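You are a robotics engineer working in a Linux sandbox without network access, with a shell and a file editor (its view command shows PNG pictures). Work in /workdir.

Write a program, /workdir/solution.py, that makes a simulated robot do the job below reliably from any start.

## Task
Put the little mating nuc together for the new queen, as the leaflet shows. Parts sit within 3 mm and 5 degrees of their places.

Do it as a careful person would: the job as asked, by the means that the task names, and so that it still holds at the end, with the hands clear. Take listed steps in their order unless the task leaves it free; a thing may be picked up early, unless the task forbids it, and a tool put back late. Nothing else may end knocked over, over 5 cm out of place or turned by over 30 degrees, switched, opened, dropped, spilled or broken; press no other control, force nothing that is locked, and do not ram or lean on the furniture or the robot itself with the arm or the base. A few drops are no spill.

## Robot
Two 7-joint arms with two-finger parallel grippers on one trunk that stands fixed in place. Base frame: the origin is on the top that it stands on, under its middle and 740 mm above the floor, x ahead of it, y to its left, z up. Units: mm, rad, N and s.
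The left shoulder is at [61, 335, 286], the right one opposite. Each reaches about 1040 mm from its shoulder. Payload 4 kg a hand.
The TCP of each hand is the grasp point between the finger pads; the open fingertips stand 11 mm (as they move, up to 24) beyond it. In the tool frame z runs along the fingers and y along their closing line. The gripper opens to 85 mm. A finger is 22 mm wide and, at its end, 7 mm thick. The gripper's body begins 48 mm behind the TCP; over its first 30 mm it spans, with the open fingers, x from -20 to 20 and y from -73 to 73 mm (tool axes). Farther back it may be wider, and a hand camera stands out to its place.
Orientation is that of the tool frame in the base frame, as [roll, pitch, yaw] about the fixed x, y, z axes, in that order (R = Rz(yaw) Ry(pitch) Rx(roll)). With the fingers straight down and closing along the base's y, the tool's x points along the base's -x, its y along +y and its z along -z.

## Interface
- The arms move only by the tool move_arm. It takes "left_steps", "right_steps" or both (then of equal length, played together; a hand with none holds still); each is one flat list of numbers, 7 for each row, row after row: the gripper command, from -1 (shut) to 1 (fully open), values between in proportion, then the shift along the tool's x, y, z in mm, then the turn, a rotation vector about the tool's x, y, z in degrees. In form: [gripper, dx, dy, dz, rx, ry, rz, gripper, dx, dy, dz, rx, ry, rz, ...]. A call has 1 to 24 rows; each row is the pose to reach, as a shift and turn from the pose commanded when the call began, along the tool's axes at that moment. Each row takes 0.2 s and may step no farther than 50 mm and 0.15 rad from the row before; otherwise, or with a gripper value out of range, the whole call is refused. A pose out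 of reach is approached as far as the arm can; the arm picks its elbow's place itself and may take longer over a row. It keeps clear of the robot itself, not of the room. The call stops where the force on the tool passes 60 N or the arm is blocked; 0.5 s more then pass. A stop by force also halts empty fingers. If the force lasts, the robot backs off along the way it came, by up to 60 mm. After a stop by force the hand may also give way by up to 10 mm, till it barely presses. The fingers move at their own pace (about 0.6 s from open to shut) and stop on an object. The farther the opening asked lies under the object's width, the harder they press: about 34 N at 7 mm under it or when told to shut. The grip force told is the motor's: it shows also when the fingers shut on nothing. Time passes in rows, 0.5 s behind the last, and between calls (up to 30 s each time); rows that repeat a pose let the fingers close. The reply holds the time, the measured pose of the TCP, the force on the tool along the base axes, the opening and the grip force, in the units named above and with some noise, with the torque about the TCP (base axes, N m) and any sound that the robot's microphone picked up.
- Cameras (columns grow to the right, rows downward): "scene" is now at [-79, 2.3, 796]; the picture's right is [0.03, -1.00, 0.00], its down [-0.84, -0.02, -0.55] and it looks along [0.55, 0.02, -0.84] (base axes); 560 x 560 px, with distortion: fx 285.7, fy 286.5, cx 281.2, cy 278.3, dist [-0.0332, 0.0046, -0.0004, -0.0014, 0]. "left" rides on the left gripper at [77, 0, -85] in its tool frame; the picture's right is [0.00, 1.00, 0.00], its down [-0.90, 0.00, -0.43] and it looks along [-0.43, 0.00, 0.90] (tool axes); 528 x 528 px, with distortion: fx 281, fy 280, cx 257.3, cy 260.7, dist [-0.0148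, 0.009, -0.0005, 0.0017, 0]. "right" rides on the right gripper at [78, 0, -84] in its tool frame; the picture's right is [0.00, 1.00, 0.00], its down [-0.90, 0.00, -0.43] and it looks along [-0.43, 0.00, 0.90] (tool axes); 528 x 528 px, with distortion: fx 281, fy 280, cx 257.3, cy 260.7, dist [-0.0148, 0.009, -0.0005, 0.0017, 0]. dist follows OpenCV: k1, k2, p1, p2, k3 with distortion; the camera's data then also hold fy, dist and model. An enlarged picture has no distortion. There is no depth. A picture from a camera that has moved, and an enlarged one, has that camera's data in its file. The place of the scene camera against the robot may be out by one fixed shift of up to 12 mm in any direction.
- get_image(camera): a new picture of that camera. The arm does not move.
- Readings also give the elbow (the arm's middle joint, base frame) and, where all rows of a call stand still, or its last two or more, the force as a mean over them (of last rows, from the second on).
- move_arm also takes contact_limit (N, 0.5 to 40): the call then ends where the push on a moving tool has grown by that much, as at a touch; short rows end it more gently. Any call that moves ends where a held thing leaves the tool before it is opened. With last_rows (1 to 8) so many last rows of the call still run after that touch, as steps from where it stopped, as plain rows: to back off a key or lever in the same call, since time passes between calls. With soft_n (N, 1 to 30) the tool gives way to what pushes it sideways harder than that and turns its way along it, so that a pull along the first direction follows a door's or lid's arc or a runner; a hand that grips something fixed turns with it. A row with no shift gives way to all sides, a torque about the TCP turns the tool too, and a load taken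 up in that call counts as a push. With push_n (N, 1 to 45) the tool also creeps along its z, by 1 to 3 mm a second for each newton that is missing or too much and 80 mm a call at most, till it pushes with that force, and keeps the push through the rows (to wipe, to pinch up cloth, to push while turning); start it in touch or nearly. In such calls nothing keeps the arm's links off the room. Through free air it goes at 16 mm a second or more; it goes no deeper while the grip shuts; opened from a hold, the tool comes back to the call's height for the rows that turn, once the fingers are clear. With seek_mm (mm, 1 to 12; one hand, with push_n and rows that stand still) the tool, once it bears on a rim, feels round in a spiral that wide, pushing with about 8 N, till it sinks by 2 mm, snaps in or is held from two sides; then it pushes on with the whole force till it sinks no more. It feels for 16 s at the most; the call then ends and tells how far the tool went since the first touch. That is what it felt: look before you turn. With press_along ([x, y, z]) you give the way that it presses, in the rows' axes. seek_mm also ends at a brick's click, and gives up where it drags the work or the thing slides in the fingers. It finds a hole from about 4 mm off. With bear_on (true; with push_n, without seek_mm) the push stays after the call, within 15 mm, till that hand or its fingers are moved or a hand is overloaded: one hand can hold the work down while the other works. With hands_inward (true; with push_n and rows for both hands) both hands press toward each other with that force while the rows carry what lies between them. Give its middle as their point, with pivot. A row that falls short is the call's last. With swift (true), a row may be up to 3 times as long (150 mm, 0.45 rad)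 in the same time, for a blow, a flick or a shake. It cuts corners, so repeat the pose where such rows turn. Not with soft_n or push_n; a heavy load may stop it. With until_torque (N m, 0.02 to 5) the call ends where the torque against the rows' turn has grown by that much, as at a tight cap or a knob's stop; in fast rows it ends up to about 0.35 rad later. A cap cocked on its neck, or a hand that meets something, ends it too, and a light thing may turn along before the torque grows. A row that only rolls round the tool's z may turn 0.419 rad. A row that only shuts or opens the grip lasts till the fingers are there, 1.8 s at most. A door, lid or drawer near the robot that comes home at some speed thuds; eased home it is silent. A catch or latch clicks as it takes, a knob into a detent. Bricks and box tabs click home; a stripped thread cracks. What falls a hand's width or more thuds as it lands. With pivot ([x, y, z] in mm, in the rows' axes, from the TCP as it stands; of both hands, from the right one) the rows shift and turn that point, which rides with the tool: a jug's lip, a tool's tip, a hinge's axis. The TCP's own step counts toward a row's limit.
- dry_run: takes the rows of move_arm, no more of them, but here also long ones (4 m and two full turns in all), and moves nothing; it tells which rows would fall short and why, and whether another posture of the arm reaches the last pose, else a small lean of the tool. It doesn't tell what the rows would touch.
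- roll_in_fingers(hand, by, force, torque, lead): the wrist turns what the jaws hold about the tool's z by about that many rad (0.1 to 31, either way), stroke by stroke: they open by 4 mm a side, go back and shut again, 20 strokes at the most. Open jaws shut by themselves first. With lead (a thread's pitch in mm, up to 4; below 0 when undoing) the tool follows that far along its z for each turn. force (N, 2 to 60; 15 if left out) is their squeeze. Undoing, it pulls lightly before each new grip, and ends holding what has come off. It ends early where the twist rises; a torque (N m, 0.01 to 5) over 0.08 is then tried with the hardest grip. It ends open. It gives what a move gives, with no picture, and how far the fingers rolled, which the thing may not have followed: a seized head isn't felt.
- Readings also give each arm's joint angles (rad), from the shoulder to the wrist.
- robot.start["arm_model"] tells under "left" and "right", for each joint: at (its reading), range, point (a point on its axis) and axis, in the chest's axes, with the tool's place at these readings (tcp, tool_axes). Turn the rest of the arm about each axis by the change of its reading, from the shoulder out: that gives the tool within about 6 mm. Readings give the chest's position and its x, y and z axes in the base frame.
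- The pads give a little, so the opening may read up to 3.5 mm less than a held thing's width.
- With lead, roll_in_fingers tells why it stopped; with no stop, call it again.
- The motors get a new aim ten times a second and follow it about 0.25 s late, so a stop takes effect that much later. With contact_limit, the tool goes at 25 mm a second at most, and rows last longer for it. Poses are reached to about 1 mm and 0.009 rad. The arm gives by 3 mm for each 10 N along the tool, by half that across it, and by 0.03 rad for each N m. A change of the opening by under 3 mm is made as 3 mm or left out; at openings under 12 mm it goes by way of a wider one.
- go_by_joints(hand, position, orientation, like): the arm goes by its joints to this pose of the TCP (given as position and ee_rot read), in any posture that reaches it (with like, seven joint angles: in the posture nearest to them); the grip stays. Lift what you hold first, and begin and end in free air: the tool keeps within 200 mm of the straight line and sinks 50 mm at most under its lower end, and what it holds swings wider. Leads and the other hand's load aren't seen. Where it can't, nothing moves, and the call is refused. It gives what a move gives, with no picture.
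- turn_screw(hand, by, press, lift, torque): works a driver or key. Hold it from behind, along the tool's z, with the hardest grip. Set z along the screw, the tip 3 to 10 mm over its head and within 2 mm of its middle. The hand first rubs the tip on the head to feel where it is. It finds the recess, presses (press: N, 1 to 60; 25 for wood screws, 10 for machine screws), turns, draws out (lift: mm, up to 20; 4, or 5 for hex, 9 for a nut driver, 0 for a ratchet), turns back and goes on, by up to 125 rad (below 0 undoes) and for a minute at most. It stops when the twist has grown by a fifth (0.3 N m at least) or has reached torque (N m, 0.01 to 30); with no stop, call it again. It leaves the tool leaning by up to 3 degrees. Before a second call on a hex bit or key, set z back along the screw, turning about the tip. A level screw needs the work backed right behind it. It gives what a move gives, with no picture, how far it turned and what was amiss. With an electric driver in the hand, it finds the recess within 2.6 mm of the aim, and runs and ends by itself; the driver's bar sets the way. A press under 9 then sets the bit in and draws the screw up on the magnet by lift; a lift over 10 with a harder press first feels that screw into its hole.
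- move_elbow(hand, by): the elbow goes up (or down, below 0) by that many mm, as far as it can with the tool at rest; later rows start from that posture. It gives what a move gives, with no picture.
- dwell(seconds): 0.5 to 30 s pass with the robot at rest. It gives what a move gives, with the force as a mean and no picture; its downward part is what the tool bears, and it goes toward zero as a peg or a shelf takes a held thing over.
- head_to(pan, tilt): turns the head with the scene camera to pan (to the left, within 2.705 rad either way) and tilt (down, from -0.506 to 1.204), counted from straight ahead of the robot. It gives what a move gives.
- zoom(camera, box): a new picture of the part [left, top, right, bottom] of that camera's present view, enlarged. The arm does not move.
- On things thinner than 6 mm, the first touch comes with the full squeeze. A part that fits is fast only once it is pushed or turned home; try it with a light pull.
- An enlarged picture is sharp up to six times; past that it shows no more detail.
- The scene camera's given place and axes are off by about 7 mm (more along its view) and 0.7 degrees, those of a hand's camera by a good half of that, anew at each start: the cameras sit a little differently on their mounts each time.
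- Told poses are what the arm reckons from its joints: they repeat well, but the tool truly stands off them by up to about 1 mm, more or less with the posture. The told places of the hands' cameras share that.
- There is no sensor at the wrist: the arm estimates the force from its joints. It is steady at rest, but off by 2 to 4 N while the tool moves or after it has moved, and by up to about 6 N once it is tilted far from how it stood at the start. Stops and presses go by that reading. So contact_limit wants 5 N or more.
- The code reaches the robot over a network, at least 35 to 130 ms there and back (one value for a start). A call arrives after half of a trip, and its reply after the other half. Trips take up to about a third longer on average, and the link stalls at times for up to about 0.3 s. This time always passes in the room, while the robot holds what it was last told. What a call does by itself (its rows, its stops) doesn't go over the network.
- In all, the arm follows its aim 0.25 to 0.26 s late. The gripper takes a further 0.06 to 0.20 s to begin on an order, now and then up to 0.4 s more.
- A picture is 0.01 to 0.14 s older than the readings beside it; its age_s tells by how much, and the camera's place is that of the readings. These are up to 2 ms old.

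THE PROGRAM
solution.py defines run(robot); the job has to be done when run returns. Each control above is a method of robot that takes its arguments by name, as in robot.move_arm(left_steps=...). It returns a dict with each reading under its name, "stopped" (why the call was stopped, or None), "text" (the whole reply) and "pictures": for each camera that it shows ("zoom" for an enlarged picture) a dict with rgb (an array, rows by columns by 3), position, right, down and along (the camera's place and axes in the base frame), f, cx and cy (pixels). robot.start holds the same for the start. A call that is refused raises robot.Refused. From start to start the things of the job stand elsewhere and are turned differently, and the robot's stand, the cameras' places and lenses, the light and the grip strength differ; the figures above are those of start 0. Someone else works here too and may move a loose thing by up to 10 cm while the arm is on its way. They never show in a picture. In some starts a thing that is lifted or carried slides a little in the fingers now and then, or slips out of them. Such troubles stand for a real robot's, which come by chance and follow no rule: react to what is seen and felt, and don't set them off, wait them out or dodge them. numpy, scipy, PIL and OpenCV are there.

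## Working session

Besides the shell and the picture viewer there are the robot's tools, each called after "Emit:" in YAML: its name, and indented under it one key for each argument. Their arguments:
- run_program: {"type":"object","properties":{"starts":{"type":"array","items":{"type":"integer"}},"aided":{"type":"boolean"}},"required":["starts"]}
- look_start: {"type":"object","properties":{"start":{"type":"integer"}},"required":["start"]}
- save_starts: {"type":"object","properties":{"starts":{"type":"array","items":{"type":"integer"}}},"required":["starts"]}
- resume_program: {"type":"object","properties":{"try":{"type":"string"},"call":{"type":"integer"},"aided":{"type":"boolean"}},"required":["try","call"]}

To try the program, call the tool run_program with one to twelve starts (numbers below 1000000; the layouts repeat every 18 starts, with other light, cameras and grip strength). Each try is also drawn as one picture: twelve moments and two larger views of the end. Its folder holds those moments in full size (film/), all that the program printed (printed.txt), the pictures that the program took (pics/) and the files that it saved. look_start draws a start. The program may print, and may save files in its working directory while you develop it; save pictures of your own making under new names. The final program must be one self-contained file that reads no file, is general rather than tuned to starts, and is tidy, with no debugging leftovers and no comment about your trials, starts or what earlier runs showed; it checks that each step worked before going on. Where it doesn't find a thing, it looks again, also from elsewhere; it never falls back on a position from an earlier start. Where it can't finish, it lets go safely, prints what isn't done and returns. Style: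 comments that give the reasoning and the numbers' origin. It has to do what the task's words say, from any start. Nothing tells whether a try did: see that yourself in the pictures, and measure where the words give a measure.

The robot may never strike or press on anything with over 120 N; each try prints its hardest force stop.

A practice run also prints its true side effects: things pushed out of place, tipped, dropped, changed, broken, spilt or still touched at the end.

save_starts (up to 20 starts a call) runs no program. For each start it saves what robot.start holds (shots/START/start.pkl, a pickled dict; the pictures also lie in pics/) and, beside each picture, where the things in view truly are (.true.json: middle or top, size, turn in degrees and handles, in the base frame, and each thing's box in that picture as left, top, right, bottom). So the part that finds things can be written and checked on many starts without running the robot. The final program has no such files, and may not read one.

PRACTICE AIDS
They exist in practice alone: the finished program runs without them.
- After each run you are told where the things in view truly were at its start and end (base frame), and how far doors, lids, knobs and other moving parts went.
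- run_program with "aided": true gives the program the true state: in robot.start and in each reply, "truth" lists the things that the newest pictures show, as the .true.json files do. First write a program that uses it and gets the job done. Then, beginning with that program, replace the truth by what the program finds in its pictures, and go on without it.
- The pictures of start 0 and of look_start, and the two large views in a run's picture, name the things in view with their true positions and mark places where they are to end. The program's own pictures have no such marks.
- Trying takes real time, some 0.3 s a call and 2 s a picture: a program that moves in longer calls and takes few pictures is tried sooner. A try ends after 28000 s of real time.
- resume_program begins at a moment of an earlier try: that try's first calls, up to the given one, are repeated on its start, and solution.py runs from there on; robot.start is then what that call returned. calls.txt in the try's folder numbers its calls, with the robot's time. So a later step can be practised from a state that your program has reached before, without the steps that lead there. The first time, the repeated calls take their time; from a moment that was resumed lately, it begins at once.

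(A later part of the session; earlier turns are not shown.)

```bash
cd /workdir && cat src/i_job.py
```

```text
# ---------------------------------------------------------------- the job

STEEPEST = 52  # degrees of lean; with more, the gripper's body comes down to the things around
HOVER = 55  # mm back from a grip, where the hand stops for a last look
TRIES = 9  # at one part


class Job(Watch):
    def __init__(self, robot):
        super().__init__(robot)
        self.restless = 0  # failed tries at the present part; each makes the next choice of grip more random
        self.onlooker = None  # the other hand while it watches a part go in; False if it can't
        self.finishes = {}  # what last_grips has worked out in the present try

    # ---- planning

    def at_stop(self, seat, stop, held):
        """The tool's pose for a part (held: its pose in the tool frame) at an offset from its seat."""
        return self.body.T @ pose(stop) @ seat @ inv(held)

    def beside_nuc(self, points):
        """How far outside the nuc's footprint these points are; 0 or less in and over it."""
        return BODY.distance(apply(inv(self.body.T), points) * (1, 1, 0) + EZ)

    def strain(self, arm, tool):
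        """The cost of a tool pose: for its lean, and for being near the ends of the arm's reach."""
        if lean(tool) > STEEPEST or not (arm.might_reach(tool) and arm.might_reach(backed(tool, HOVER))):
            return np.inf
        span = np.linalg.norm(apply(tool, (0, 0, -310)) - arm.points[1])
        return lean(tool) / 40 + max(span - 640, 360 - span, 0) / 40

    def room(self, part, T, tool, width, more):
        """The gap around a gripper that comes up to a part at T, opened by so much more than its width, and shuts."""
        others = self.things(part) + [self.mast]
        coming = [self.gap(backed(tool, by), min(width + more, 85), others) for by in (0, 12, 30, HOVER)]
        # The part itself only has to pass between jaws that are open by 2 mm a side, so its gap is scaled up.
        own = [9 * self.gap(backed(tool, by), width + 4, [Thing(part.shape, T)]) - 3 for by in (0, 12)]
        return min(self.gap(tool, width, others), *coming, *own)

    def room_at_seat(self, part, seat, held, width):
        """The gap around the gripper as it lets go at the seat and leaves, and around the part just above the nuc."""
        tool = self.at_stop(seat, (0, 0, 0), held)
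        others, loose = self.things(part) + [self.mast], self.things(part, self.body) + [self.mast]
        above = self.gap(self.at_stop(seat, part.stops[1], held), width, loose, Thing(part.shape, held))
        return min(above, *(self.gap(backed(tool, by), width + RELEASE, others) for by in (0, 15, HOVER)))

    def way_in(self, arm, part, seat, held, width, start, q):
        """Rows that carry a part to its first stop, if the arm can also go on from there to the seat."""
        poses = [self.at_stop(seat, stop, held) for stop in (part.stops[0], (0, 0, 0))]
        way = self.route(arm, poses[0], start, q, Thing(part.shape, held), part, width)
        if way and arm.follow(way[1], rows_between(*poses) + rows_between(poses[1], backed(poses[1], HOVER))):
            return way[0]
        return None

    def lifted(self, part, tool, grip):
        """Up from a grip till the part is clear of its rack or whatever it lies among: straight up, unless something
        hangs over it and a slanting way is free."""
        others, load, best, end = self.things(part), Thing(part.shape, inv(grip.T)), -np.inf, None
        for way in np.vstack([EZ, np.c_[0.4 * COMPASS, np.ones(8)], np.c_[0.9 * COMPASS, np.ones(8)]]):
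            least = 2
            for by in range(3, 140, 4):
                gap = self.gap(pose(by * way) @ tool, grip.width, others, load)
                least = min(least, gap)
                if least <= best or (by > 24 and gap > 8):
                    break
            if least > best:  # a slanting way has to be better than straight up by more than the poses' error
                best, end = least + (1.5 if end is None else 0), pose(by * way) @ tool
        return end

    def way_to_grip(self, arm, part, grip, opening):
        """Rows to just short of a grip, if the arm can also take the part up; with the pose and the joints then."""
        tool = part.T @ grip.T
        hover, up = backed(tool, HOVER), self.lifted(part, tool, grip)
        way = self.route(arm, hover, opening=opening)
        course = way and arm.follow(way[1], rows_between(hover, tool) + rows_between(tool, up))
        return course and (way[0], up, course[-1])

    def side_by_side(self, first, second):
        """The gap between the grippers of two grips on one part, while one comes and the other goes."""
        up = shift(z=1000)  # away from the table
        return min(self.gap(up @ backed(moving.T, by), min(moving.width + 12, 85),
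                            [Thing(gripper_shape(round(still.width)), up @ still.T)])
                   for moving, still in ((first, second), (second, first)) for by in (0, 25))

    def last_grips(self, arm, part, beside=None, least=5):
        """The grips with which this arm can put the part in, as (cost, grip), the cheap ones first. If the other
        hand's grip is given, only those that leave the least gap to that hand."""
        def strains(grip):
            return np.array([self.strain(arm, self.body.T @ seat @ grip.T) for seat in part.seats])

        def works(grip):
            costs = strains(grip)
            holds = [(part, part.seats[i], inv(grip.T), grip.width) for i in np.argsort(costs)[:3] if costs[i] < np.inf]
            with self.imagined(self.other(arm), *self.other(arm).home):
                return any(self.room_at_seat(*hold) > -0.5 and self.way_in(arm, *hold, *arm.home) for hold in holds)

        if (arm, part) not in self.finishes:
            options = [(grip.cost + strains(grip).min(), grip) for grip in part.grips]
            self.finishes[arm, part] = sorted(options, key=lambda option: option[0])[:80], lru_cache(None)(works)
        options, checked = self.finishes[arm, part]
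        for cost, grip in options:
            if cost < np.inf and (gap := self.side_by_side(beside, grip) if beside else 20) > least and checked(grip):
                yield cost + max(20 - gap, 0) / 8, grip

    def spare_grips(self, part):
        """For a part that lies awkwardly or in a tight spot: the best of its usual and odd grips, and some of them
        bent in random steps for as long as the room grows."""
        def merit(grip):
            tool = part.T @ grip.T
            if lean(tool) > STEEPEST or bearing(part.shape, grip) < 30:
                return -np.inf
            return min(self.room(part, part.T, tool, grip.width, 8), 5) - grip.cost / 4

        odd = sorted(odd_grips(part.shape, part.T), key=merit)
        found = odd[-40:]
        for grip in sorted(part.grips, key=merit)[-8:] + odd[-6:]:
            best, amounts = merit(grip.bent(0, 0, 0, 0)), np.zeros(4)
            for size in np.geomspace(1, 0.25, 70):
                tried = amounts + RANDOM.normal(0, size, 4) * (6, 1, 10, 4)
                if (gained := merit(grip.bent(*tried))) > best:
                    best, amounts = gained, tried
            found.append(grip.bent(*amounts))
        return found

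    def ways_to_take(self, part, pressed):
        """The hand, the grip and the opening to take a part up with, for putting it in or else for handing it over,
        the best first. When pressed, it tries spare grips, asks for less room, and may take the part to lay it down."""
        choice = part.grips + self.spare_grips(part) if pressed else part.grips
        least = 1 - 0.5 * self.restless if pressed else 1.2

        @lru_cache(None)
        def pick_cost(grip):
            """The cost of the tight room, and by how much the jaws open beyond the width: 16 mm, or else 8."""
            gaps = [(self.room(part, part.T, part.T @ grip.T, grip.width, more), more) for more in (16, 8)]
            return min((max(6 - gap, 0) / 2 + (more < 16) if gap > least else np.inf, more) for gap, more in gaps)

        @lru_cache(None)
        def seat_cost(grip, number):
            gap = self.room_at_seat(part, part.seats[number], inv(grip.T), grip.width)
            return max(2 - gap, 0) if gap > -0.5 else np.inf

        def takeover_cost(arm, grip):
            return next(self.last_grips(self.other(arm), part, grip), [15 if pressed else np.inf])[0]

        def feasible(arm, grip, opening, number):
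            with self.imagined(self.other(arm), *self.other(arm).parked):
                for start in ((arm.T, arm.q), arm.home):
                    with self.imagined(arm, *start):
                        way = self.way_to_grip(arm, part, grip, opening)
                    if way and (number is None or any(
                            self.way_in(arm, part, part.seats[number], inv(grip.T), grip.width, *onward)
                            for onward in (way[1:], arm.home))):
                        return True
            return False

        options = []
        for arm, grip in itertools.product(self.arms.values(), choice):
            tool = part.T @ grip.T
            cost = grip.cost + self.strain(arm, tool) + apart(arm.T, tool) / 1000 + angle(arm.T, tool) / 400
            cost += 1.5 * self.restless * RANDOM.random()
            options.append((cost + 6, arm, grip, None))
            for number, seat in enumerate(part.seats):
                there = self.body.T @ seat @ grip.T
                options.append((cost + self.strain(arm, there) + angle(tool, there) / 400, arm, grip, number))
        # Best first: the costly checks are made only for an option that is still the cheapest without them.
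        queue = [(cost, i, False) for i, (cost, *_) in enumerate(options) if cost < np.inf]
        heapq.heapify(queue)
        while queue:
            cost, i, checked = heapq.heappop(queue)
            _, arm, grip, number = options[i]
            extra, more = pick_cost(grip)
            if not checked:
                if extra < np.inf:
                    extra += takeover_cost(arm, grip) if number is None else seat_cost(grip, number)
                if extra < np.inf:
                    heapq.heappush(queue, (cost + extra, i, True))
            elif feasible(arm, grip, min(grip.width + more, 85), number):
                yield arm, grip, min(grip.width + more, 85)

    def plan_entry(self, arm, part):
        """The seat for the part as this hand holds it and the rows to its first stop, or None."""
        tools = [self.at_stop(seat, (0, 0, 0), part.T) for seat in part.seats]
        costs = [self.strain(arm, tool) + angle(arm.T, tool) / 400 + self.restless * RANDOM.random() for tool in tools]
        for i in np.argsort(costs):
            if costs[i] < np.inf and self.room_at_seat(part, part.seats[i], part.T, part.grip.width) > -1.5:
                rows = self.way_in(arm, part, part.seats[i], part.T, part.grip.width, arm.T, arm.q)
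                if rows:
                    return part.seats[i], rows
        return None

    def plan_meeting(self, giver, part):
        """The other hand's grip, and the giver's rows to a pose in the air where the hands lean toward each other."""
        taker, options = self.other(giver), []
        # Both arms reach these places. One beside the nuc is better, for what falls into the nuc is hard to get out.
        places = np.array([(x, y, z) for x, z in ((380, 270), (470, 270), (560, 250), (420, 380))
                           for y in (0, 150, -150)])
        risks = np.clip(80 - self.beside_nuc(places), 0, 80) / 30 + (places[:, 2] + np.abs(places[:, 1]) / 2) / 200
        places = list(zip(places, risks))
        for cost, grip in itertools.islice(self.last_grips(taker, part, Grip(inv(part.T), part.grip.width, 0), 3), 12):
            second = part.T @ grip.T
            across, down = unit(EZ - second[:3, 2]), unit(EZ + second[:3, 2] + 1e-3 * EX)
            R = Rotation.align_vectors([-giver.side * EY, -EZ], [across, down], [10, 1])[0].as_matrix()
            for (place, risk), yaw, pitch in itertools.product(places, (0, 25, -25),
                                                               (0, 25, -25, 50, -50, 90, -90, 135, -135, 180)):
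                T = pose(place) @ turn(EZ, yaw) @ turn(EY, pitch) @ pose(R=R) @ pose(-second[:3, 3] / 2)
                steepest = max(lean(T), lean(T @ second))
                if steepest < 110 and giver.might_reach(T) and taker.might_reach(T @ second):
                    effort = steepest / 30 + abs(yaw) / 60 + angle(giver.T, T) / 300 + risk
                    options.append((cost + effort + self.restless * RANDOM.random(), grip, T))
        for _, grip, T in sorted(options, key=lambda option: option[0])[:200]:
            way = self.route(giver, T)
            if way and giver.follow(way[1], rows_between(T, backed(T, 70))):
                with self.imagined(giver, T, way[1]):
                    tool = T @ part.T @ grip.T
                    second = self.route(taker, backed(tool, HOVER), opening=grip.width + 12)
                    if second and taker.follow(second[1], rows_between(backed(tool, HOVER), tool)):
                        return grip, way[0]
        return None

    def plan_laying(self, arm, part):
        """Rows to 12 mm over a free spot of the board, best of all so that one hand can take the part from there to
        its seat; or None."""
        others = self.obstacles(arm)
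        spots = np.array([(x, y, MAT) for x in range(-380, 381, 40) for y in range(-120, 121, 40)])
        spots, inside = apply(self.board.T, spots), (BOARD.high - np.abs(spots))[:, :2].min(1)
        around = [Thing(RACKS, self.board.T)] + [t for t in others if t is not self.board]
        room = np.min([t.shape.distance(apply(inv(t.place(self.tools())), spots + 10 * EZ)) for t in around], 0)
        room = np.minimum(np.minimum(room, inside) - part.shape.radius, 70)  # with 70 mm, it can be taken in any way
        last = [(a, *found) for a in self.arms.values() for found in itertools.islice(self.last_grips(a, part), 8)]
        rests = [pose(R=R) for R in sorted(part.shape.rests, key=lambda R: lean(pose(R=R) @ inv(part.T)))[:2]]
        # If the hand can't lie that flat, the part is set on an edge and tips over the rest of the way.
        flat = rests[0] @ inv(part.T)
        tipped = [turn(np.cross(flat[:3, 2], -EZ), lean(flat) - 35) @ rests[0]] if lean(flat) > 35 else []
        options = [(14, raised(part.source @ inv(part.T), 12))]  # a large part may fit only where it came from
        for R, i, yaw in itertools.product(rests + tipped, np.argsort(-room)[:50], range(0, 360, 45)):
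            T = turn(EZ, heading(self.board.T) + yaw) @ R
            corners = apply(T, part.shape.corners)
            T = pose(spots[i] - (*corners[:, :2].mean(0), corners[:, 2].min())) @ T
            tool = T @ inv(part.T)
            if arm.might_reach(tool):
                onward = min([cost + self.strain(a, T @ grip.T) for a, cost, grip in last] + [6])
                onward = 12 if tipped and R is tipped[0] else onward
< truncated lines 243-313 >
... a grip on the part; gives the hand and the grip, or None if there is no way."""
        for pressed in (False, True):
            for arm, grip, opening in itertools.islice(self.ways_to_take(part, pressed), 3):
                self.park(self.other(arm))
                if way := self.plan_or_tidy(arm, self.way_to_grip, part, grip, opening):
                    arm.asked = opening
                    self.travel(arm, way[0][-1], way[0])
                    return arm, grip
        return None

    def pick(self, part):
        part.sure = False
        found = self.reach_for(part)
        if found is None:
            raise Hemmed(f"there is no way to take the {part.name} and put it in")
        (arm, grip), before = found, part.T
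        opening = arm.asked
        score = self.track(part, part.views + [self.look(arm, middle_of(part), part.shape.radius + 25)])
        if score < SEEN * (1 if part.views else 2) or displacement(part.shape, before, part.T) > 7:
            raise Trouble(f"the {part.name} is not where it was")
        if self.room(part, part.T, part.T @ grip.T, grip.width, opening - grip.width) < -0.5 * self.restless:
            raise Hemmed(f"there is no room for the fingers at the {part.name}")
        part.source = part.T
        self.close_on(arm, part, grip, part.T)
        up = self.lifted(part, arm.T, grip)
        if not self.feel_to(arm, pose(15 * unit(up[:3, 3] - arm.T[:3, 3])) @ arm.T, force=18):
            self.let_go(arm, part, opening)
            raise Trouble(f"the {part.name} is caught on something")
        self.travel(arm, up, rows_between(arm.T, up, mm=25))
        self.track_held(part, [self.look(arm)], fresh=True)

    def let_go(self, arm, part, opening):
        """Open so far and draw back; once the fingers are clear they open fully, to be out of the camera's way."""
        part.T, part.holder, part.sure = part.place(self.tools()), None, False
        self.jaws(arm, opening)
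        clear, away = backed(arm.T, 14), backed(arm.T, HOVER)
        room = self.gap(away, 85, self.obstacles(arm)) > 10
        self.play(arm, [clear] + rows_between(clear, away, mm=25) + [away], then_open=85 if room else None)

    def hand_over(self, giver, part):
        """Pass the part to the other hand in the air, into a grip by which it can be put in."""
        taker = self.other(giver)
        self.park(taker)
        plan = self.plan_or_tidy(giver, self.plan_meeting, part)
        if plan is None:
            self.set_down(giver, part)
            raise Trouble(f"the {part.name} can't be put in as it was held")
        grip, rows = plan
        self.travel(giver, rows[-1], rows)
        self.track_held(part, [self.look(giver)])
        taker.asked = min(grip.width + 12, 85)
        seen = Thing(part.shape, part.place(self.tools()))  # the part as the taker's own camera places it
        self.travel(taker, backed(seen.T @ grip.T, HOVER))
        if self.track(seen, [self.look(taker, middle_of(seen), part.shape.radius + 25)], part) < SEEN / 2:
            self.set_down(giver, part)
            raise Trouble(f"the {part.name} is not held as was thought")
        opening = part.grip.width + 12
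        self.close_on(taker, part, grip, seen.T)
        self.jaws(giver, opening)
        self.play(giver, rows_between(giver.T, backed(giver.T, 70), mm=20))
        self.park(giver)
        self.track_held(part, [self.look(taker)], fresh=True)

    def set_down(self, arm, part):
        self.park(self.other(arm))
        rows = self.plan_or_tidy(arm, self.plan_laying, part)
        if not rows:
            raise Trouble(f"there is no place to lay the {part.name} down")
        self.travel(arm, rows[-1], rows)
        self.feel_to(arm, raised(rows[-1], -13), mm=2)
        self.let_go(arm, part, part.grip.width + 12)

    def make_room(self, part):
        """Lay aside the loose part that is in the way of the most grips on this one; if there is none, push this one
        away from what it lies against."""
        holds = [(part.T @ grip.T, grip.width + 8) for grip in part.grips if lean(part.T @ grip.T) < STEEPEST]
        holds = [hold for hold in holds if self.gap(*hold, [self.board, self.body]) > -2]
        blame = {other: sum(self.gap(*hold, [other]) < min(self.gap(*hold, []), 2) for hold in holds)
                 for other in self.parts if other is not part and other.T is not None and other.holder is None}
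        if any(blame.values()):
            other = max(blame, key=blame.get)
            self.find(other)
            self.pick(other)
            self.set_down(self.arms[other.holder], other)
        elif plan := self.plan_push(part):
            arm, tool, way = plan
            self.park(self.other(arm))
            arm.asked = 0
            self.travel(arm, backed(tool, HOVER))
            if not self.feel_to(arm, backed(tool, -3)):
                self.play(arm, [raised(arm.T, 1)])
            self.feel_to(arm, pose(way) @ arm.T, force=10)
            self.play(arm, rows_between(arm.T, backed(pose(-5 * unit(way)) @ arm.T, HOVER), mm=20))
            part.T, part.views = pose(way * 0.7) @ part.T, []  # as a rule it turns and lags behind

    def call_onlooker(self, arm, part, seat):
        """Bring the other hand to where it sees the part going in, if it can get there and hasn't been called yet."""
        if self.onlooker is None:
            self.onlooker = False
            with suppress(Trouble):
                points = apply(self.body.T @ raised(seat, part.stops[1][2]), part.shape.hull)
                self.go_and_see(self.other(arm), points, (), (65, 55, 75), (300, 360), [part, self.body], 35)
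                self.onlooker = self.other(arm)

    def sight(self, arm, part, seat, close=False):
        """Measure the held part and the body in the same pictures, so that the camera's own errors cancel."""
        key, anchor, before = apply(part.place(self.tools()), part.key), part.anchor, self.body.T
        views = [self.look(arm, key, 70)] if close and part.shape.radius < 100 else []
        views.append(self.look(arm))
        if not self.onlooker and self.track_held(part, views) > 2.5:  # so large a slip needs two eyes to measure it
            self.call_onlooker(arm, part, seat)
            if self.onlooker:
                part.anchor = anchor
        side = self.onlooker and self.look(self.onlooker, middle_of(self.body) + 40 * EZ, 170)
        # A body that was moved far fits in many wrong places; it needs a proper search.
        score = self.track(self.body, [side] if side else views)
        self.body.sure = score > 0.75 * SEEN and displacement(BODY, before, self.body.T) < 7
        if not self.body.sure:
            raise Trouble("the nuc body is not where it was")
        if side:
            self.track_held(part, views, side=side)

    def misfit(self, part, lower=0):
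        """How far a part, set so many mm lower, is from its seat, where 1 is the task's 3 mm or 5 degrees."""
        T = raised(inv(self.body.T) @ part.place(self.tools()), -lower)
        return min(max(np.linalg.norm(apply(T, part.shape.middle) - apply(seat, part.shape.middle)) / 3,
                       (tilt(T) if part.round else angle(T, seat)) / 5) for seat in part.seats)

    def try_entry(self, arm, part, seat, stops, nudge):
        """Lower the part from stop to stop, setting it right on the way; tells whether it got home."""
        def tool(stop):
            return unturned(self.at_stop(seat, stop + nudge, part.T), arm.T, apply(part.T, part.key))

        def lower(above, stop, force=7, mm=3):
            return self.feel_to(arm, tool(stop), force, mm, tool(above)) and arm.T[2, 3] < tool(stop)[2, 3] + 1.5

        above = stops[0]
        for number, stop in enumerate(stops[1:]):
            if not lower(above, stop, mm=3 if number else 5):
                return False
            self.sight(arm, part, seat, close=not number)
            off = apply(arm.T @ part.T, part.key) - apply(tool(stop) @ part.T, part.key)
            if number and displacement(part.shape, arm.T @ part.T, tool(stop) @ part.T) > 3:
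                return False  # a corner is caught, and the part turns in the fingers
            above = stop
            if not number and (np.linalg.norm(off[:2]) > 0.6 or angle(arm.T, tool(stop)) > 0):
                above = stop - 3 * EZ  # the last free millimetres serve to set it right
                lower(stop, above)
        # A part that is home stops the hand within a millimetre or two of where it should, or slips a little.
        if lower(above, 3 * EZ, part.push, 3 if above[2] < 30 else 5):
            lower(3 * EZ, -5 * EZ, part.push, 1.5)
        reached = (inv(self.body.T) @ arm.T @ part.T)[2, 3] - seat[2, 3]
        if not -3.7 < reached < 2.2:
            return False
        self.track_held(part, [self.look(arm)])  # it may have stayed behind while the fingers slid on
        return self.misfit(part, reached) < 0.9

    def rise_to(self, arm, part, seat, stop):
        """Straight up, till the part is at least as high as this stop."""
        rise = self.at_stop(seat, stop, part.T)[2, 3] - arm.T[2, 3]
        if rise > 0:
            self.play(arm, rows_between(arm.T, raised(arm.T, rise), mm=10))

    def seat_part(self, arm, part, seat):
        """Try the entry till it works: three times as measured, then a little to each side. Tells whether it did."""
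        stops, self.onlooker = part.stops, None
        nudges = [0 * EX] * 3 + [mm * sign * way for mm in (0.8, 1.6) for way in part.nudges for sign in (1, -1)]
        for count, nudge in enumerate(nudges):
            # The roof hides the body from the hand that holds it; and two eyes may do what one has failed at.
            if count == (0 if part.shape is ROOF or self.restless else 2):
                self.call_onlooker(arm, part, seat)
            for _ in range(3):
                self.sight(arm, part, seat)
                goal = self.at_stop(seat, stops[0], part.T)
                if displacement(part.shape, arm.T @ part.T, goal @ part.T) < 4:
                    break
                if self.room_at_seat(part, seat, part.T, part.grip.width) < -1.5:
                    return False
                self.feel_to(arm, goal)
            if self.try_entry(arm, part, seat, stops, nudge):
                return True
            stops = [part.stops[1] + 6 * EZ] + part.stops[1:]
            self.rise_to(arm, part, seat, stops[0])
        return False

    def insert(self, arm, part, seat, rows):
        self.travel(arm, rows[-1], rows)
        try:
            if not self.seat_part(arm, part, seat):
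                self.body.sure = False
                raise Trouble(f"the {part.name} does not go in")
        except Trouble:
            if part.held:
                self.rise_to(arm, part, seat, part.stops[0])
            raise
        self.let_go(arm, part, part.grip.width + RELEASE)
        # The touch has told that it is in. It could still have come up with the fingers, or fallen over.
        view = self.look(arm)
        self.track(self.body, [view])
        part.T = placed = self.body.T @ seat
        there, in_sight = agreement([view], part, self.things()), len(view.outline(part, self.things(part))) > 60
        best = self.track(part, [view])
        if in_sight and (best < SEEN / 2 or (self.misfit(part) > 0.8 and there < 0.75 * best)):
            raise Trouble(f"the {part.name} may not sit right")
        part.T = placed

    def install(self, part):
        self.find(self.body)
        self.finishes.clear()
        for arm in self.arms.values():  # a hold that has had its chances is given up
            held = self.load(arm)
            if held and (held is not part or (self.restless and self.restless % 2 == 0)):
                self.set_down(arm, held)
        if not part.held:
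            self.find(part, afresh=self.restless in (1, 4))
            if self.misfit(part) < 3 and part.views:
                self.track(self.body, part.views)
            if self.misfit(part) < 0.85:
                return
            try:
                self.pick(part)
            except Hemmed:
                if self.restless:
                    self.make_room(part)
                raise
        self.park(self.other(self.arms[part.holder]))
        plan = self.plan_or_tidy(self.arms[part.holder], self.plan_entry, part)
        if plan is None:
            self.hand_over(self.arms[part.holder], part)
            plan = self.plan_or_tidy(self.arms[part.holder], self.plan_entry, part)
        if plan is None:
            raise Trouble(f"there is no way to the {part.name}'s place")
        self.insert(self.arms[part.holder], part, *plan)

    def get_bearings(self):
        """Survey the table, anew if that goes wrong; tells whether it worked."""
        for _ in range(3):
            for thing in (self.board, self.leaflet, self.body, *self.parts):
                thing.T = None
            try:
                self.survey()
                return True
            except Exception as trouble:
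                print(f"Looking again: {trouble}")
        return False

    def work_through(self, step):
        """Put in the parts of one step; returns those left. One that can't be taken now waits for the others, unless
        it has fallen into the nuc, where they would press it down."""
        left, failures = list(step), {part: 0 for part in step}
        while left and failures[left[0]] < TRIES:
            part = left[0]
            self.restless = max(failures[part] - 1, 0)
            try:
                self.install(part)
            except Exception as trouble:  # a refused call or a fit that breaks down is a failed try like any other
                print(f"Trying again: {trouble}")
                failures[part] += 1
                if isinstance(trouble, Hemmed) and self.beside_nuc(middle_of(part)[None])[0] > 0:
                    left.append(left.pop(0))
                continue
            part.T, part.holder = inv(self.body.T) @ part.T, self.body
            left.remove(part)
            print(f"The {part.name} is in.")
        return left

    def clear_away(self):
        """Lay down what is still held and take both hands away."""
        for arm in self.arms.values():
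            for action in (lambda: self.load(arm) and self.set_down(arm, self.load(arm)), lambda: self.park(arm)):
                try:
                    action()
                except (Trouble, self.robot.Refused) as trouble:
                    print(f"While clearing away: {trouble}")


def run(robot):
    job = Job(robot)
    if job.get_bearings():
        for step in job.steps:
            if job.work_through(step):  # a part is left out, and the next step would shut it out for good
                break
    job.clear_away()
    missing = [part.name for part in job.parts if part.holder is not job.body]
    print("Not done: " + ", ".join(missing) if missing else "The nuc is put together.")
```

```bash
cd /workdir && sed -n 240,316p src/i_job.py
```

```text
            if arm.might_reach(tool):
                onward = min([cost + self.strain(a, T @ grip.T) for a, cost, grip in last] + [6])
                onward = 12 if tipped and R is tipped[0] else onward
                far = np.linalg.norm(spots[i] - middle_of(self.body))
                options.append((min(self.strain(arm, tool), 5) + onward + far / 300 - room[i] / 15, raised(tool, 12)))
        free = (tool for _, tool in sorted(options, key=lambda option: option[0])
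                if self.gap(tool, part.grip.width + 12, others, part) > 8)
        return next((way[0] for tool in itertools.islice(free, 40) if (way := self.route(arm, tool))), None)

    def plan_push(self, part):
        """For a part that lies against something: a hand, its pose with the shut fingertips behind the part, and the
        level shift that would push the part into the open; or None."""
        skin, middle = part.shape.skin, middle_of(part)
        spots, normals = apply(part.T, skin["points"]), skin["normals"] @ part.T[:3, :3].T
        tall = self.things(part, self.board) + [self.mast]
        around = tall + [Thing(RACKS, self.board.T)]

        def distances(points, things):
            return np.min([t.shape.distance(apply(inv(t.place(self.tools())), points)) for t in things], 0)

        def gap_at(way, things):
            return distances(apply(pose(way) @ part.T, part.shape.probes), things).min()

        def free(arm, tool, way):
            gaps = [self.gap(pose(k * way) @ tool, 0, around) for k in np.linspace(0, 1, 5)]
            if min(*gaps, self.gap(tool, 0, [part])) > 2:
                with self.imagined(self.other(arm), *self.other(arm).parked):
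                    return self.route(arm, backed(tool, HOVER))
            return None

        least, options = min(gap_at(0 * EX, around), 0) - 1.5, []
        for degrees, length in itertools.product(range(0, 360, 15), (50, 85, 120)):
            way = apply(turn(EZ, degrees), length * EX)
            inside = (BOARD.high - np.abs(apply(inv(self.board.T), middle + way)))[:2].min()
            gain = min(gap_at(way, tall), inside, 60) - gap_at(0 * EX, tall)
            if gain > 10 and min(gap_at(k * way, around) for k in np.linspace(0.1, 1, 7)) > least:
                # A push that is out of line with the part's middle turns it more than it moves it.
                behind = spots[(normals @ unit(way) < -0.7) & (distances(spots - 20 * unit(way), tall + [part]) > 12)]
                aside = np.abs((behind - middle) @ unit(np.cross(EZ, way)))
                options += [(aside[i] - gain + length / 10, behind[i], way) for i in np.argsort(aside)[:12:3]]
        for _, spot, way in sorted(options, key=lambda option: option[0])[:100]:
            for slant, yaw, arm in itertools.product((0, 20, -20), range(0, 360, 90), self.arms.values()):
                tool = turn(way, slant) @ turn(EZ, yaw + np.degrees(np.arctan2(way[1], way[0]))) @ DOWN
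                tool = backed(pose(spot - 20 * unit(way)) @ tool, fingertip(0))
                tool = raised(tool, max(spot[2] - 4, MAT + 2) - apply(tool, gripper_probes(0)[0])[:, 2].min())
                if free(arm, tool, way):
                    return arm, tool, way
        return None

    # ---- doing

    def close_on(self, arm, part, grip, T):
        """Feel the way to a grip on a part at T and shut the jaws; they must stop at the part's width."""
        tool, opening = T @ grip.T, arm.asked
        self.play(arm, rows_between(arm.T, backed(tool, 22), mm=17))
        goal = unturned(tool, arm.T, fingertip(grip.width) * EZ)
        if self.feel_to(arm, goal, start=backed(goal, 22)) and (apart(arm.T, goal) < 1.2 or self.feel_to(arm, goal)):
            if not part.round and bearing(part.shape, grip.bent(0, -2, 0, 0)) < 0.6 * bearing(part.shape, grip):
                # For so shallow a grip the tips feel for the ground, and back off by as far as shutting swings them.
                swing = fingertip(grip.width) - fingertip(opening)
                touched = not self.feel_to(arm, backed(goal, -4 - swing), mm=1.5)
                self.play(arm, [backed(arm.T, swing + 0.5)])
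                T = arm.T @ inv(grip.T) if touched else T
            self.jaws(arm, 0)
            if max(grip.width - 4, 0.8) < arm.opening < grip.width + 2.5:
                part.holder, part.grip, part.views = arm.name, grip, []
                part.T = part.anchor = pinched(part, inv(arm.T) @ T)
                return
            self.jaws(arm, opening)
        self.play(arm, rows_between(arm.T, backed(tool, HOVER), mm=20))
        raise Trouble(f"the {arm.name} hand got no proper grip on the {part.name}")

    def reach_for(self, part):
        """Bring a hand to just short of a grip on the part; gives the hand and the grip, or None if there is no way."""
        for pressed in (False, True):
            for arm, grip, opening in itertools.islice(self.ways_to_take(part, pressed), 3):
                self.park(self.other(arm))
```

```bash
cd /workdir && cat src/g_cell.py
```

```text
# ---------------------------------------------------------------- moving and looking

RELEASE = 5  # mm by which the jaws open to let go in the nuc; there is no room for more beside the end frames


def lean(T):
    """Degrees by which a tool's fingers point off straight down."""
    return 180 - tilt(T)


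def backed(T, by):
    return T @ shift(z=-by)


def unturned(goal, T, key):
    """The goal in the orientation of T if that is near enough, with the key point (tool frame) kept in its place.

    The wrist's joints stick within 0.009 rad, so asking for a smaller turn only shakes the tool about.
    """
    return goal if angle(T, goal) > 0.6 else pose(apply(goal, key) - T[:3, :3] @ key, T[:3, :3])


class Cell:
    """The robot among the things on the table: it knows where they are, moves clear of them and looks at them."""

    def __init__(self, robot):
        self.robot = robot
        self.arms = {name: Arm(name, robot.start) for name in ("left", "right")}
        self.scene = Camera("scene")
        self.board, self.leaflet, self.body = Thing(BOARD), Thing(LEAFLET, slack=25), Part("nuc body", BODY)
        self.steps = list_steps()
        self.parts = [part for step in self.steps for part in step]
        self.mast = Thing(MAST, np.eye(4))
        self.spare = 0  # mm more room for the links in a plan for later, when the real posture will differ a little

    def other(self, arm):
        return self.arms["left" if arm.name == "right" else "right"]

    def tools(self):
        return {name: arm.T for name, arm in self.arms.items()}

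    def things(self, *but):
        """All things whose poses are known, but these."""
        return [t for t in (self.board, self.leaflet, self.body, *self.parts)
                if t.T is not None and t not in but and not (self.body in but and t.holder is self.body)]

    def load(self, arm):
        return next((part for part in self.parts if part.holder == arm.name), None)

    # ---- room

    def gap(self, T, opening, obstacles, load=None):
        """The narrowest gap, up to 40 mm, from a gripper at T and its load (a thing in the tool frame) to the table
        and the obstacles."""
        points, room = gripper_probes(round(opening))
        if load is not None:
            points = np.vstack([points, apply(load.T, load.shape.probes)])
            room = np.append(room, np.zeros(len(load.shape.probes)))
        gap = min(40, (points @ T[2, :3] + T[2, 3] - room).min())
        for thing in obstacles:
            shape, relative = thing.shape, inv(thing.place(self.tools())) @ T
            reach = np.maximum(shape.high - shape.middle, 0) + 45 + thing.slack
            if np.any(np.abs(apply(relative, (0, 0, -50)) - shape.middle) > reach + 200):
                continue
            local = apply(relative, points)
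            near = np.all(np.abs(local - shape.middle) < reach, 1)
            if near.any():
                gap = min(gap, (shape.distance(local[near]) - room[near]).min() - thing.slack)
                if gap < 15 and shape.radius < 100:  # a thin part could slip between those probes
                    theirs = apply(inv(relative), shape.probes)
                    gap = min(gap, gripper_shape(round(opening)).distance(theirs).min())
                    if load is not None:
                        gap = min(gap, load.shape.distance(apply(inv(load.T), theirs)).min())
        return gap

    def obstacles(self, arm, *but):
        """What this arm has to keep clear of: the things, the mast and the other hand."""
        other = self.other(arm)
        return self.things(self.load(arm), *but) + [self.mast, Thing(gripper_shape(round(other.opening)), other.T)]

    def links_clear(self, arm, q):
        mine, theirs = arm.balls(q)[6:, :3], self.other(arm).balls(self.other(arm).q)[:, :3]
        mine = np.vstack([mine, apply(arm.chain(q)[0], [(60, 0, -110), (0, 0, -90)])])
        gaps = [np.linalg.norm(mine[:, None] - theirs, axis=2).min() - 122, mine[:-2, 2].min() - 125]
        if self.leaflet.T is not None:
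            gaps.append(LEAFLET.distance(apply(inv(self.leaflet.T), mine[:-2])).min() - 66)
        return min(gaps) > self.spare

    def route(self, arm, goal, start=None, q=None, load=None, but=None, opening=None):
        """Rows to the goal through free air, and the joints there; None if there is no way.

        The straight way is tried first, then ways up, over and down, each with the wrist rolling either way round.
        """
        start, q, load = (arm.T, arm.q, self.load(arm)) if start is None else (start, q, load)
        obstacles, opening = self.obstacles(arm, but), min(opening or arm.asked or arm.opening, 85)
        points = gripper_probes(round(opening))[0]
        if load is not None:
            points = np.vstack([points, apply(load.T, load.shape.corners)])
        ends = (start, goal)
        lows = [apply(T, points)[:, 2].min() for T in ends]
        near = [min(12, self.gap(T, opening, obstacles, load) - 1.5) for T in ends]
        # What isn't modelled, or has been moved unseen, is 116 mm high at most; the leaflet is 265 mm high.
        for height in (0, 135, 200, 310)[int(min(lows) < 125 and apart(start, goal) > 130):]:
            up, over = (arm.pulled_in(raised(T, height - low)) if low < height else T for T, low in zip(ends, lows))
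            for long_way in (False, True):
                legs = [rows_between(start, up) + [up] if up is not start else [], rows_between(up, over, long_way),
                        [over] + rows_between(over, goal) if over is not goal else []]
                wanted = np.repeat([near[0], 12 if height else min(near), near[1]], [len(leg) for leg in legs])
                rows = sum(legs, [])
                course = arm.follow(q, rows)
                if course is None:
                    continue
                halves = [nudged(A, step_between(A, B) / 2) for A, B in zip([start] + rows, rows)]
                wanted = np.minimum(wanted, np.maximum(min(near), [min(apart(T, E) for E in ends) / 4 for T in halves]))
                checks = [*zip(rows, wanted), *zip(halves, wanted)]
                if (all(self.gap(T, opening, obstacles, load) >= least for T, least in checks)
                        and all(self.links_clear(arm, joints) for joints in course[::-2])):
                    return rows, course[-1]
        return None

    @contextmanager
    def imagined(self, arm, T, q):
        """For planning: as if the arm stood so."""
        real = arm.T, arm.q, self.spare
        arm.T, arm.q, self.spare = T, q, 5
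        try:
            yield
        finally:
            arm.T, arm.q, self.spare = real

    # ---- moves

    def take_in(self, reply):
        for arm in self.arms.values():
            arm.read(reply)
            part = self.load(arm)
            if part is not None and arm.asked == 0 and arm.opening < max(part.grip.width - 5, 0.5):
                part.last, arm.asked = apply(arm.T @ part.T, part.shape.middle), part.grip.width + RELEASE
                part.T, part.holder, part.sure = None, None, False
                raise Trouble(f"the {part.name} has left the fingers")

    def play(self, arm, rows, then_open=None, **options):
        """Run the tool through these poses, and in the last set another opening if one is given.
        Tells why the robot stopped early, or None."""
        for first in range(0, len(rows), 20):  # 20 rows turn by less than half a turn
            moves = [inv(arm.T) @ row for row in rows[first:first + 20]]
            steps = [float(x) for M in moves for x in (arm.asked / 42.5 - 1, *M[:3, 3], *np.degrees(rotvec(M)))]
            if then_open and first + 20 >= len(rows):
                arm.asked, steps[-7] = then_open, then_open / 42.5 - 1
            reply = self.robot.move_arm(**{f"{arm.name}_steps": steps}, **options)
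            self.take_in(reply)
            if reply["stopped"]:
                return reply["stopped"]
        return None

    def jaws(self, arm, opening):
        arm.asked = min(opening, 85)
        self.play(arm, [arm.T])

    def feel_to(self, arm, goal, force=7, mm=5, start=None):
        """A slow straight move that ends at a touch; tells whether it got there. If the tool is not quite at the
        given start, the first row brings it onto the line."""
        return self.play(arm, rows_between(arm.T if start is None else start, goal, mm=mm), contact_limit=force) is None

    def travel(self, arm, goal, rows=None):
        if rows is None:
            rows = (self.route(arm, goal) or [None])[0]
        if rows is None:
            raise Trouble(f"the {arm.name} hand has no free way")
        stopped = self.play(arm, rows)
        if stopped or apart(arm.T, goal) > 12 or angle(arm.T, goal) > 3:
            raise Trouble(f"the {arm.name} hand did not arrive: {stopped or 'it fell short'}")

    def park(self, arm, tidy=False):
        """Put the hand out of the way. Tidy, or with its joints wound up: into the home posture too."""
        home, q = arm.home
        if apart(arm.T, home) > 20:
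            roll = heading(pose(R=Rotation.align_vectors([-EZ], [arm.T[:3, 2]])[0].as_matrix()) @ arm.T @ DOWN)
            for more in (0, 60, -60, 120, -120, 180):
                goal = pose(home[:3, 3]) @ turn(EZ, roll + more) @ DOWN
                way = self.route(arm, goal)
                if way:
                    self.travel(arm, goal, way[0])
                    break
            else:
                self.play(arm, rows_between(arm.T, arm.pulled_in(raised(arm.T, max(0, 370 - arm.T[2, 3])))))
                tidy = True
        wound_up = np.abs(arm.q[[0, 2, 4]]).max() > 1.7 or arm.q[[1, 5]].min() < 0
        if tidy or (wound_up and self.load(arm) is None):
            turned = Rotation.from_matrix(home[:3, :3]).as_euler("xyz")
            with suppress(self.robot.Refused):  # then nothing has moved, and the plans start from this posture
                self.take_in(self.robot.go_by_joints(hand=arm.name, position=home[:3, 3].tolist(),
                                                     orientation=turned.tolist(), like=q.tolist()))
        arm.parked = arm.T, arm.q

    def plan_or_tidy(self, arm, plan, *arguments):
        """Make a plan for an arm; if there is one only from the home posture, go there first."""
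        found = plan(arm, *arguments)
        if not found:
            with self.imagined(arm, *arm.home):
                hopeful = plan(arm, *arguments)
            if hopeful:
                self.park(arm, tidy=True)
                found = plan(arm, *arguments)
        return found

    # ---- looks

    def look(self, arm, target=None, radius=None):
        """A picture from a hand's camera (or with None from the scene camera), enlarged round a target if given."""
        camera = arm.camera if arm else self.scene
        first = self.robot.start["pictures"][camera.name]
        size = len(first["rgb"])
        centre, half = np.full(2, size / 2), size / 2
        if target is not None:
            T = (arm.T @ arm.eye if arm else View(first, camera).told) @ camera.mount
            *across, depth = apply(inv(T), target)
            scale = first["f"] / max(depth, 1)
            half = np.clip(radius * scale, size / 12, size / 2)  # six times enlarged is the most that shows more
            centre = np.clip((first["cx"], first["cy"]) + scale * np.array(across), half, size - half)
        picture = self.robot.zoom(camera=camera.name, box=[*map(float, centre - half), *map(float, centre + half)])
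        balls = np.vstack([a.balls(a.q)[:None if a is not arm else -4] for a in self.arms.values()])
        openings = {name: a.opening for name, a in self.arms.items()}
        view = View(picture["pictures"]["zoom"], camera, self.tools(), openings, balls)
        if arm:  # the joints' readings place the camera more truly than the picture's data do
            view.told = arm.T @ arm.eye
        return view

    def go_and_see(self, arm, points, earlier=(), slants=(35,), distances=(220, 300), subjects=(), room=15):
        """Bring the hand's camera to where it sees these points well, from another side than the earlier views."""
        target, options = (points.min(0) + points.max(0)) / 2, []
        for azimuth, slant, distance in itertools.product(range(0, 360, 30), slants, distances):
            # The target is put 13.5 degrees off the tool's axis, where the fingers hide the least around it.
            T = turn(EZ, azimuth) @ turn(EY, 13.5 - slant) @ DOWN
            sight = apply(T @ turn(EY, -13.5), EZ)
            T[:3, 3] = target - distance * sight - T[:3, :3] @ arm.eye[:3, 3]
            alike = max([unit(target - view.T[:3, 3]) @ sight for view in earlier], default=0)
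            if arm.might_reach(T):
                effort = apart(arm.T, T) / 400 + angle(arm.T, T) / 150 + RANDOM.random() / 3
                loss = 12 * max(alike - 0.65, 0) + (distance - distances[0]) / 100 + abs(slant - slants[0]) / 30
                options.append((effort + loss, T))
        obstacles, other, good = self.obstacles(arm), self.other(arm), []
        if self.gap(arm.T, 85, obstacles) > 15:  # open fingers hide less
            arm.asked = 85
        for cost, T in sorted(options, key=lambda option: option[0]):
            if len(good) < 14 and self.gap(T, arm.asked, obstacles) > room:
                hidden = covered(apply(T, arm.eye[:3, 3]), points, [t for t in obstacles if t not in subjects],
                                 self.tools(), other.balls(other.q))
                good.append((cost + 5 * hidden.mean(), T))
        for _, T in sorted(good, key=lambda option: option[0]):
            way = self.route(arm, T)
            if way:
                return self.travel(arm, T, way[0])
        raise Trouble(f"the {arm.name} hand finds no place to look from")

    def free_arm_for(self, point):
        """The empty hand that is nearer to a point; the other one makes room."""
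        arm = min((a for a in self.arms.values() if self.load(a) is None),
                  key=lambda a: np.linalg.norm(a.points[1] - point) + np.linalg.norm(a.T[:3, 3] - point) / 4)
        self.park(self.other(arm))
        return arm
```

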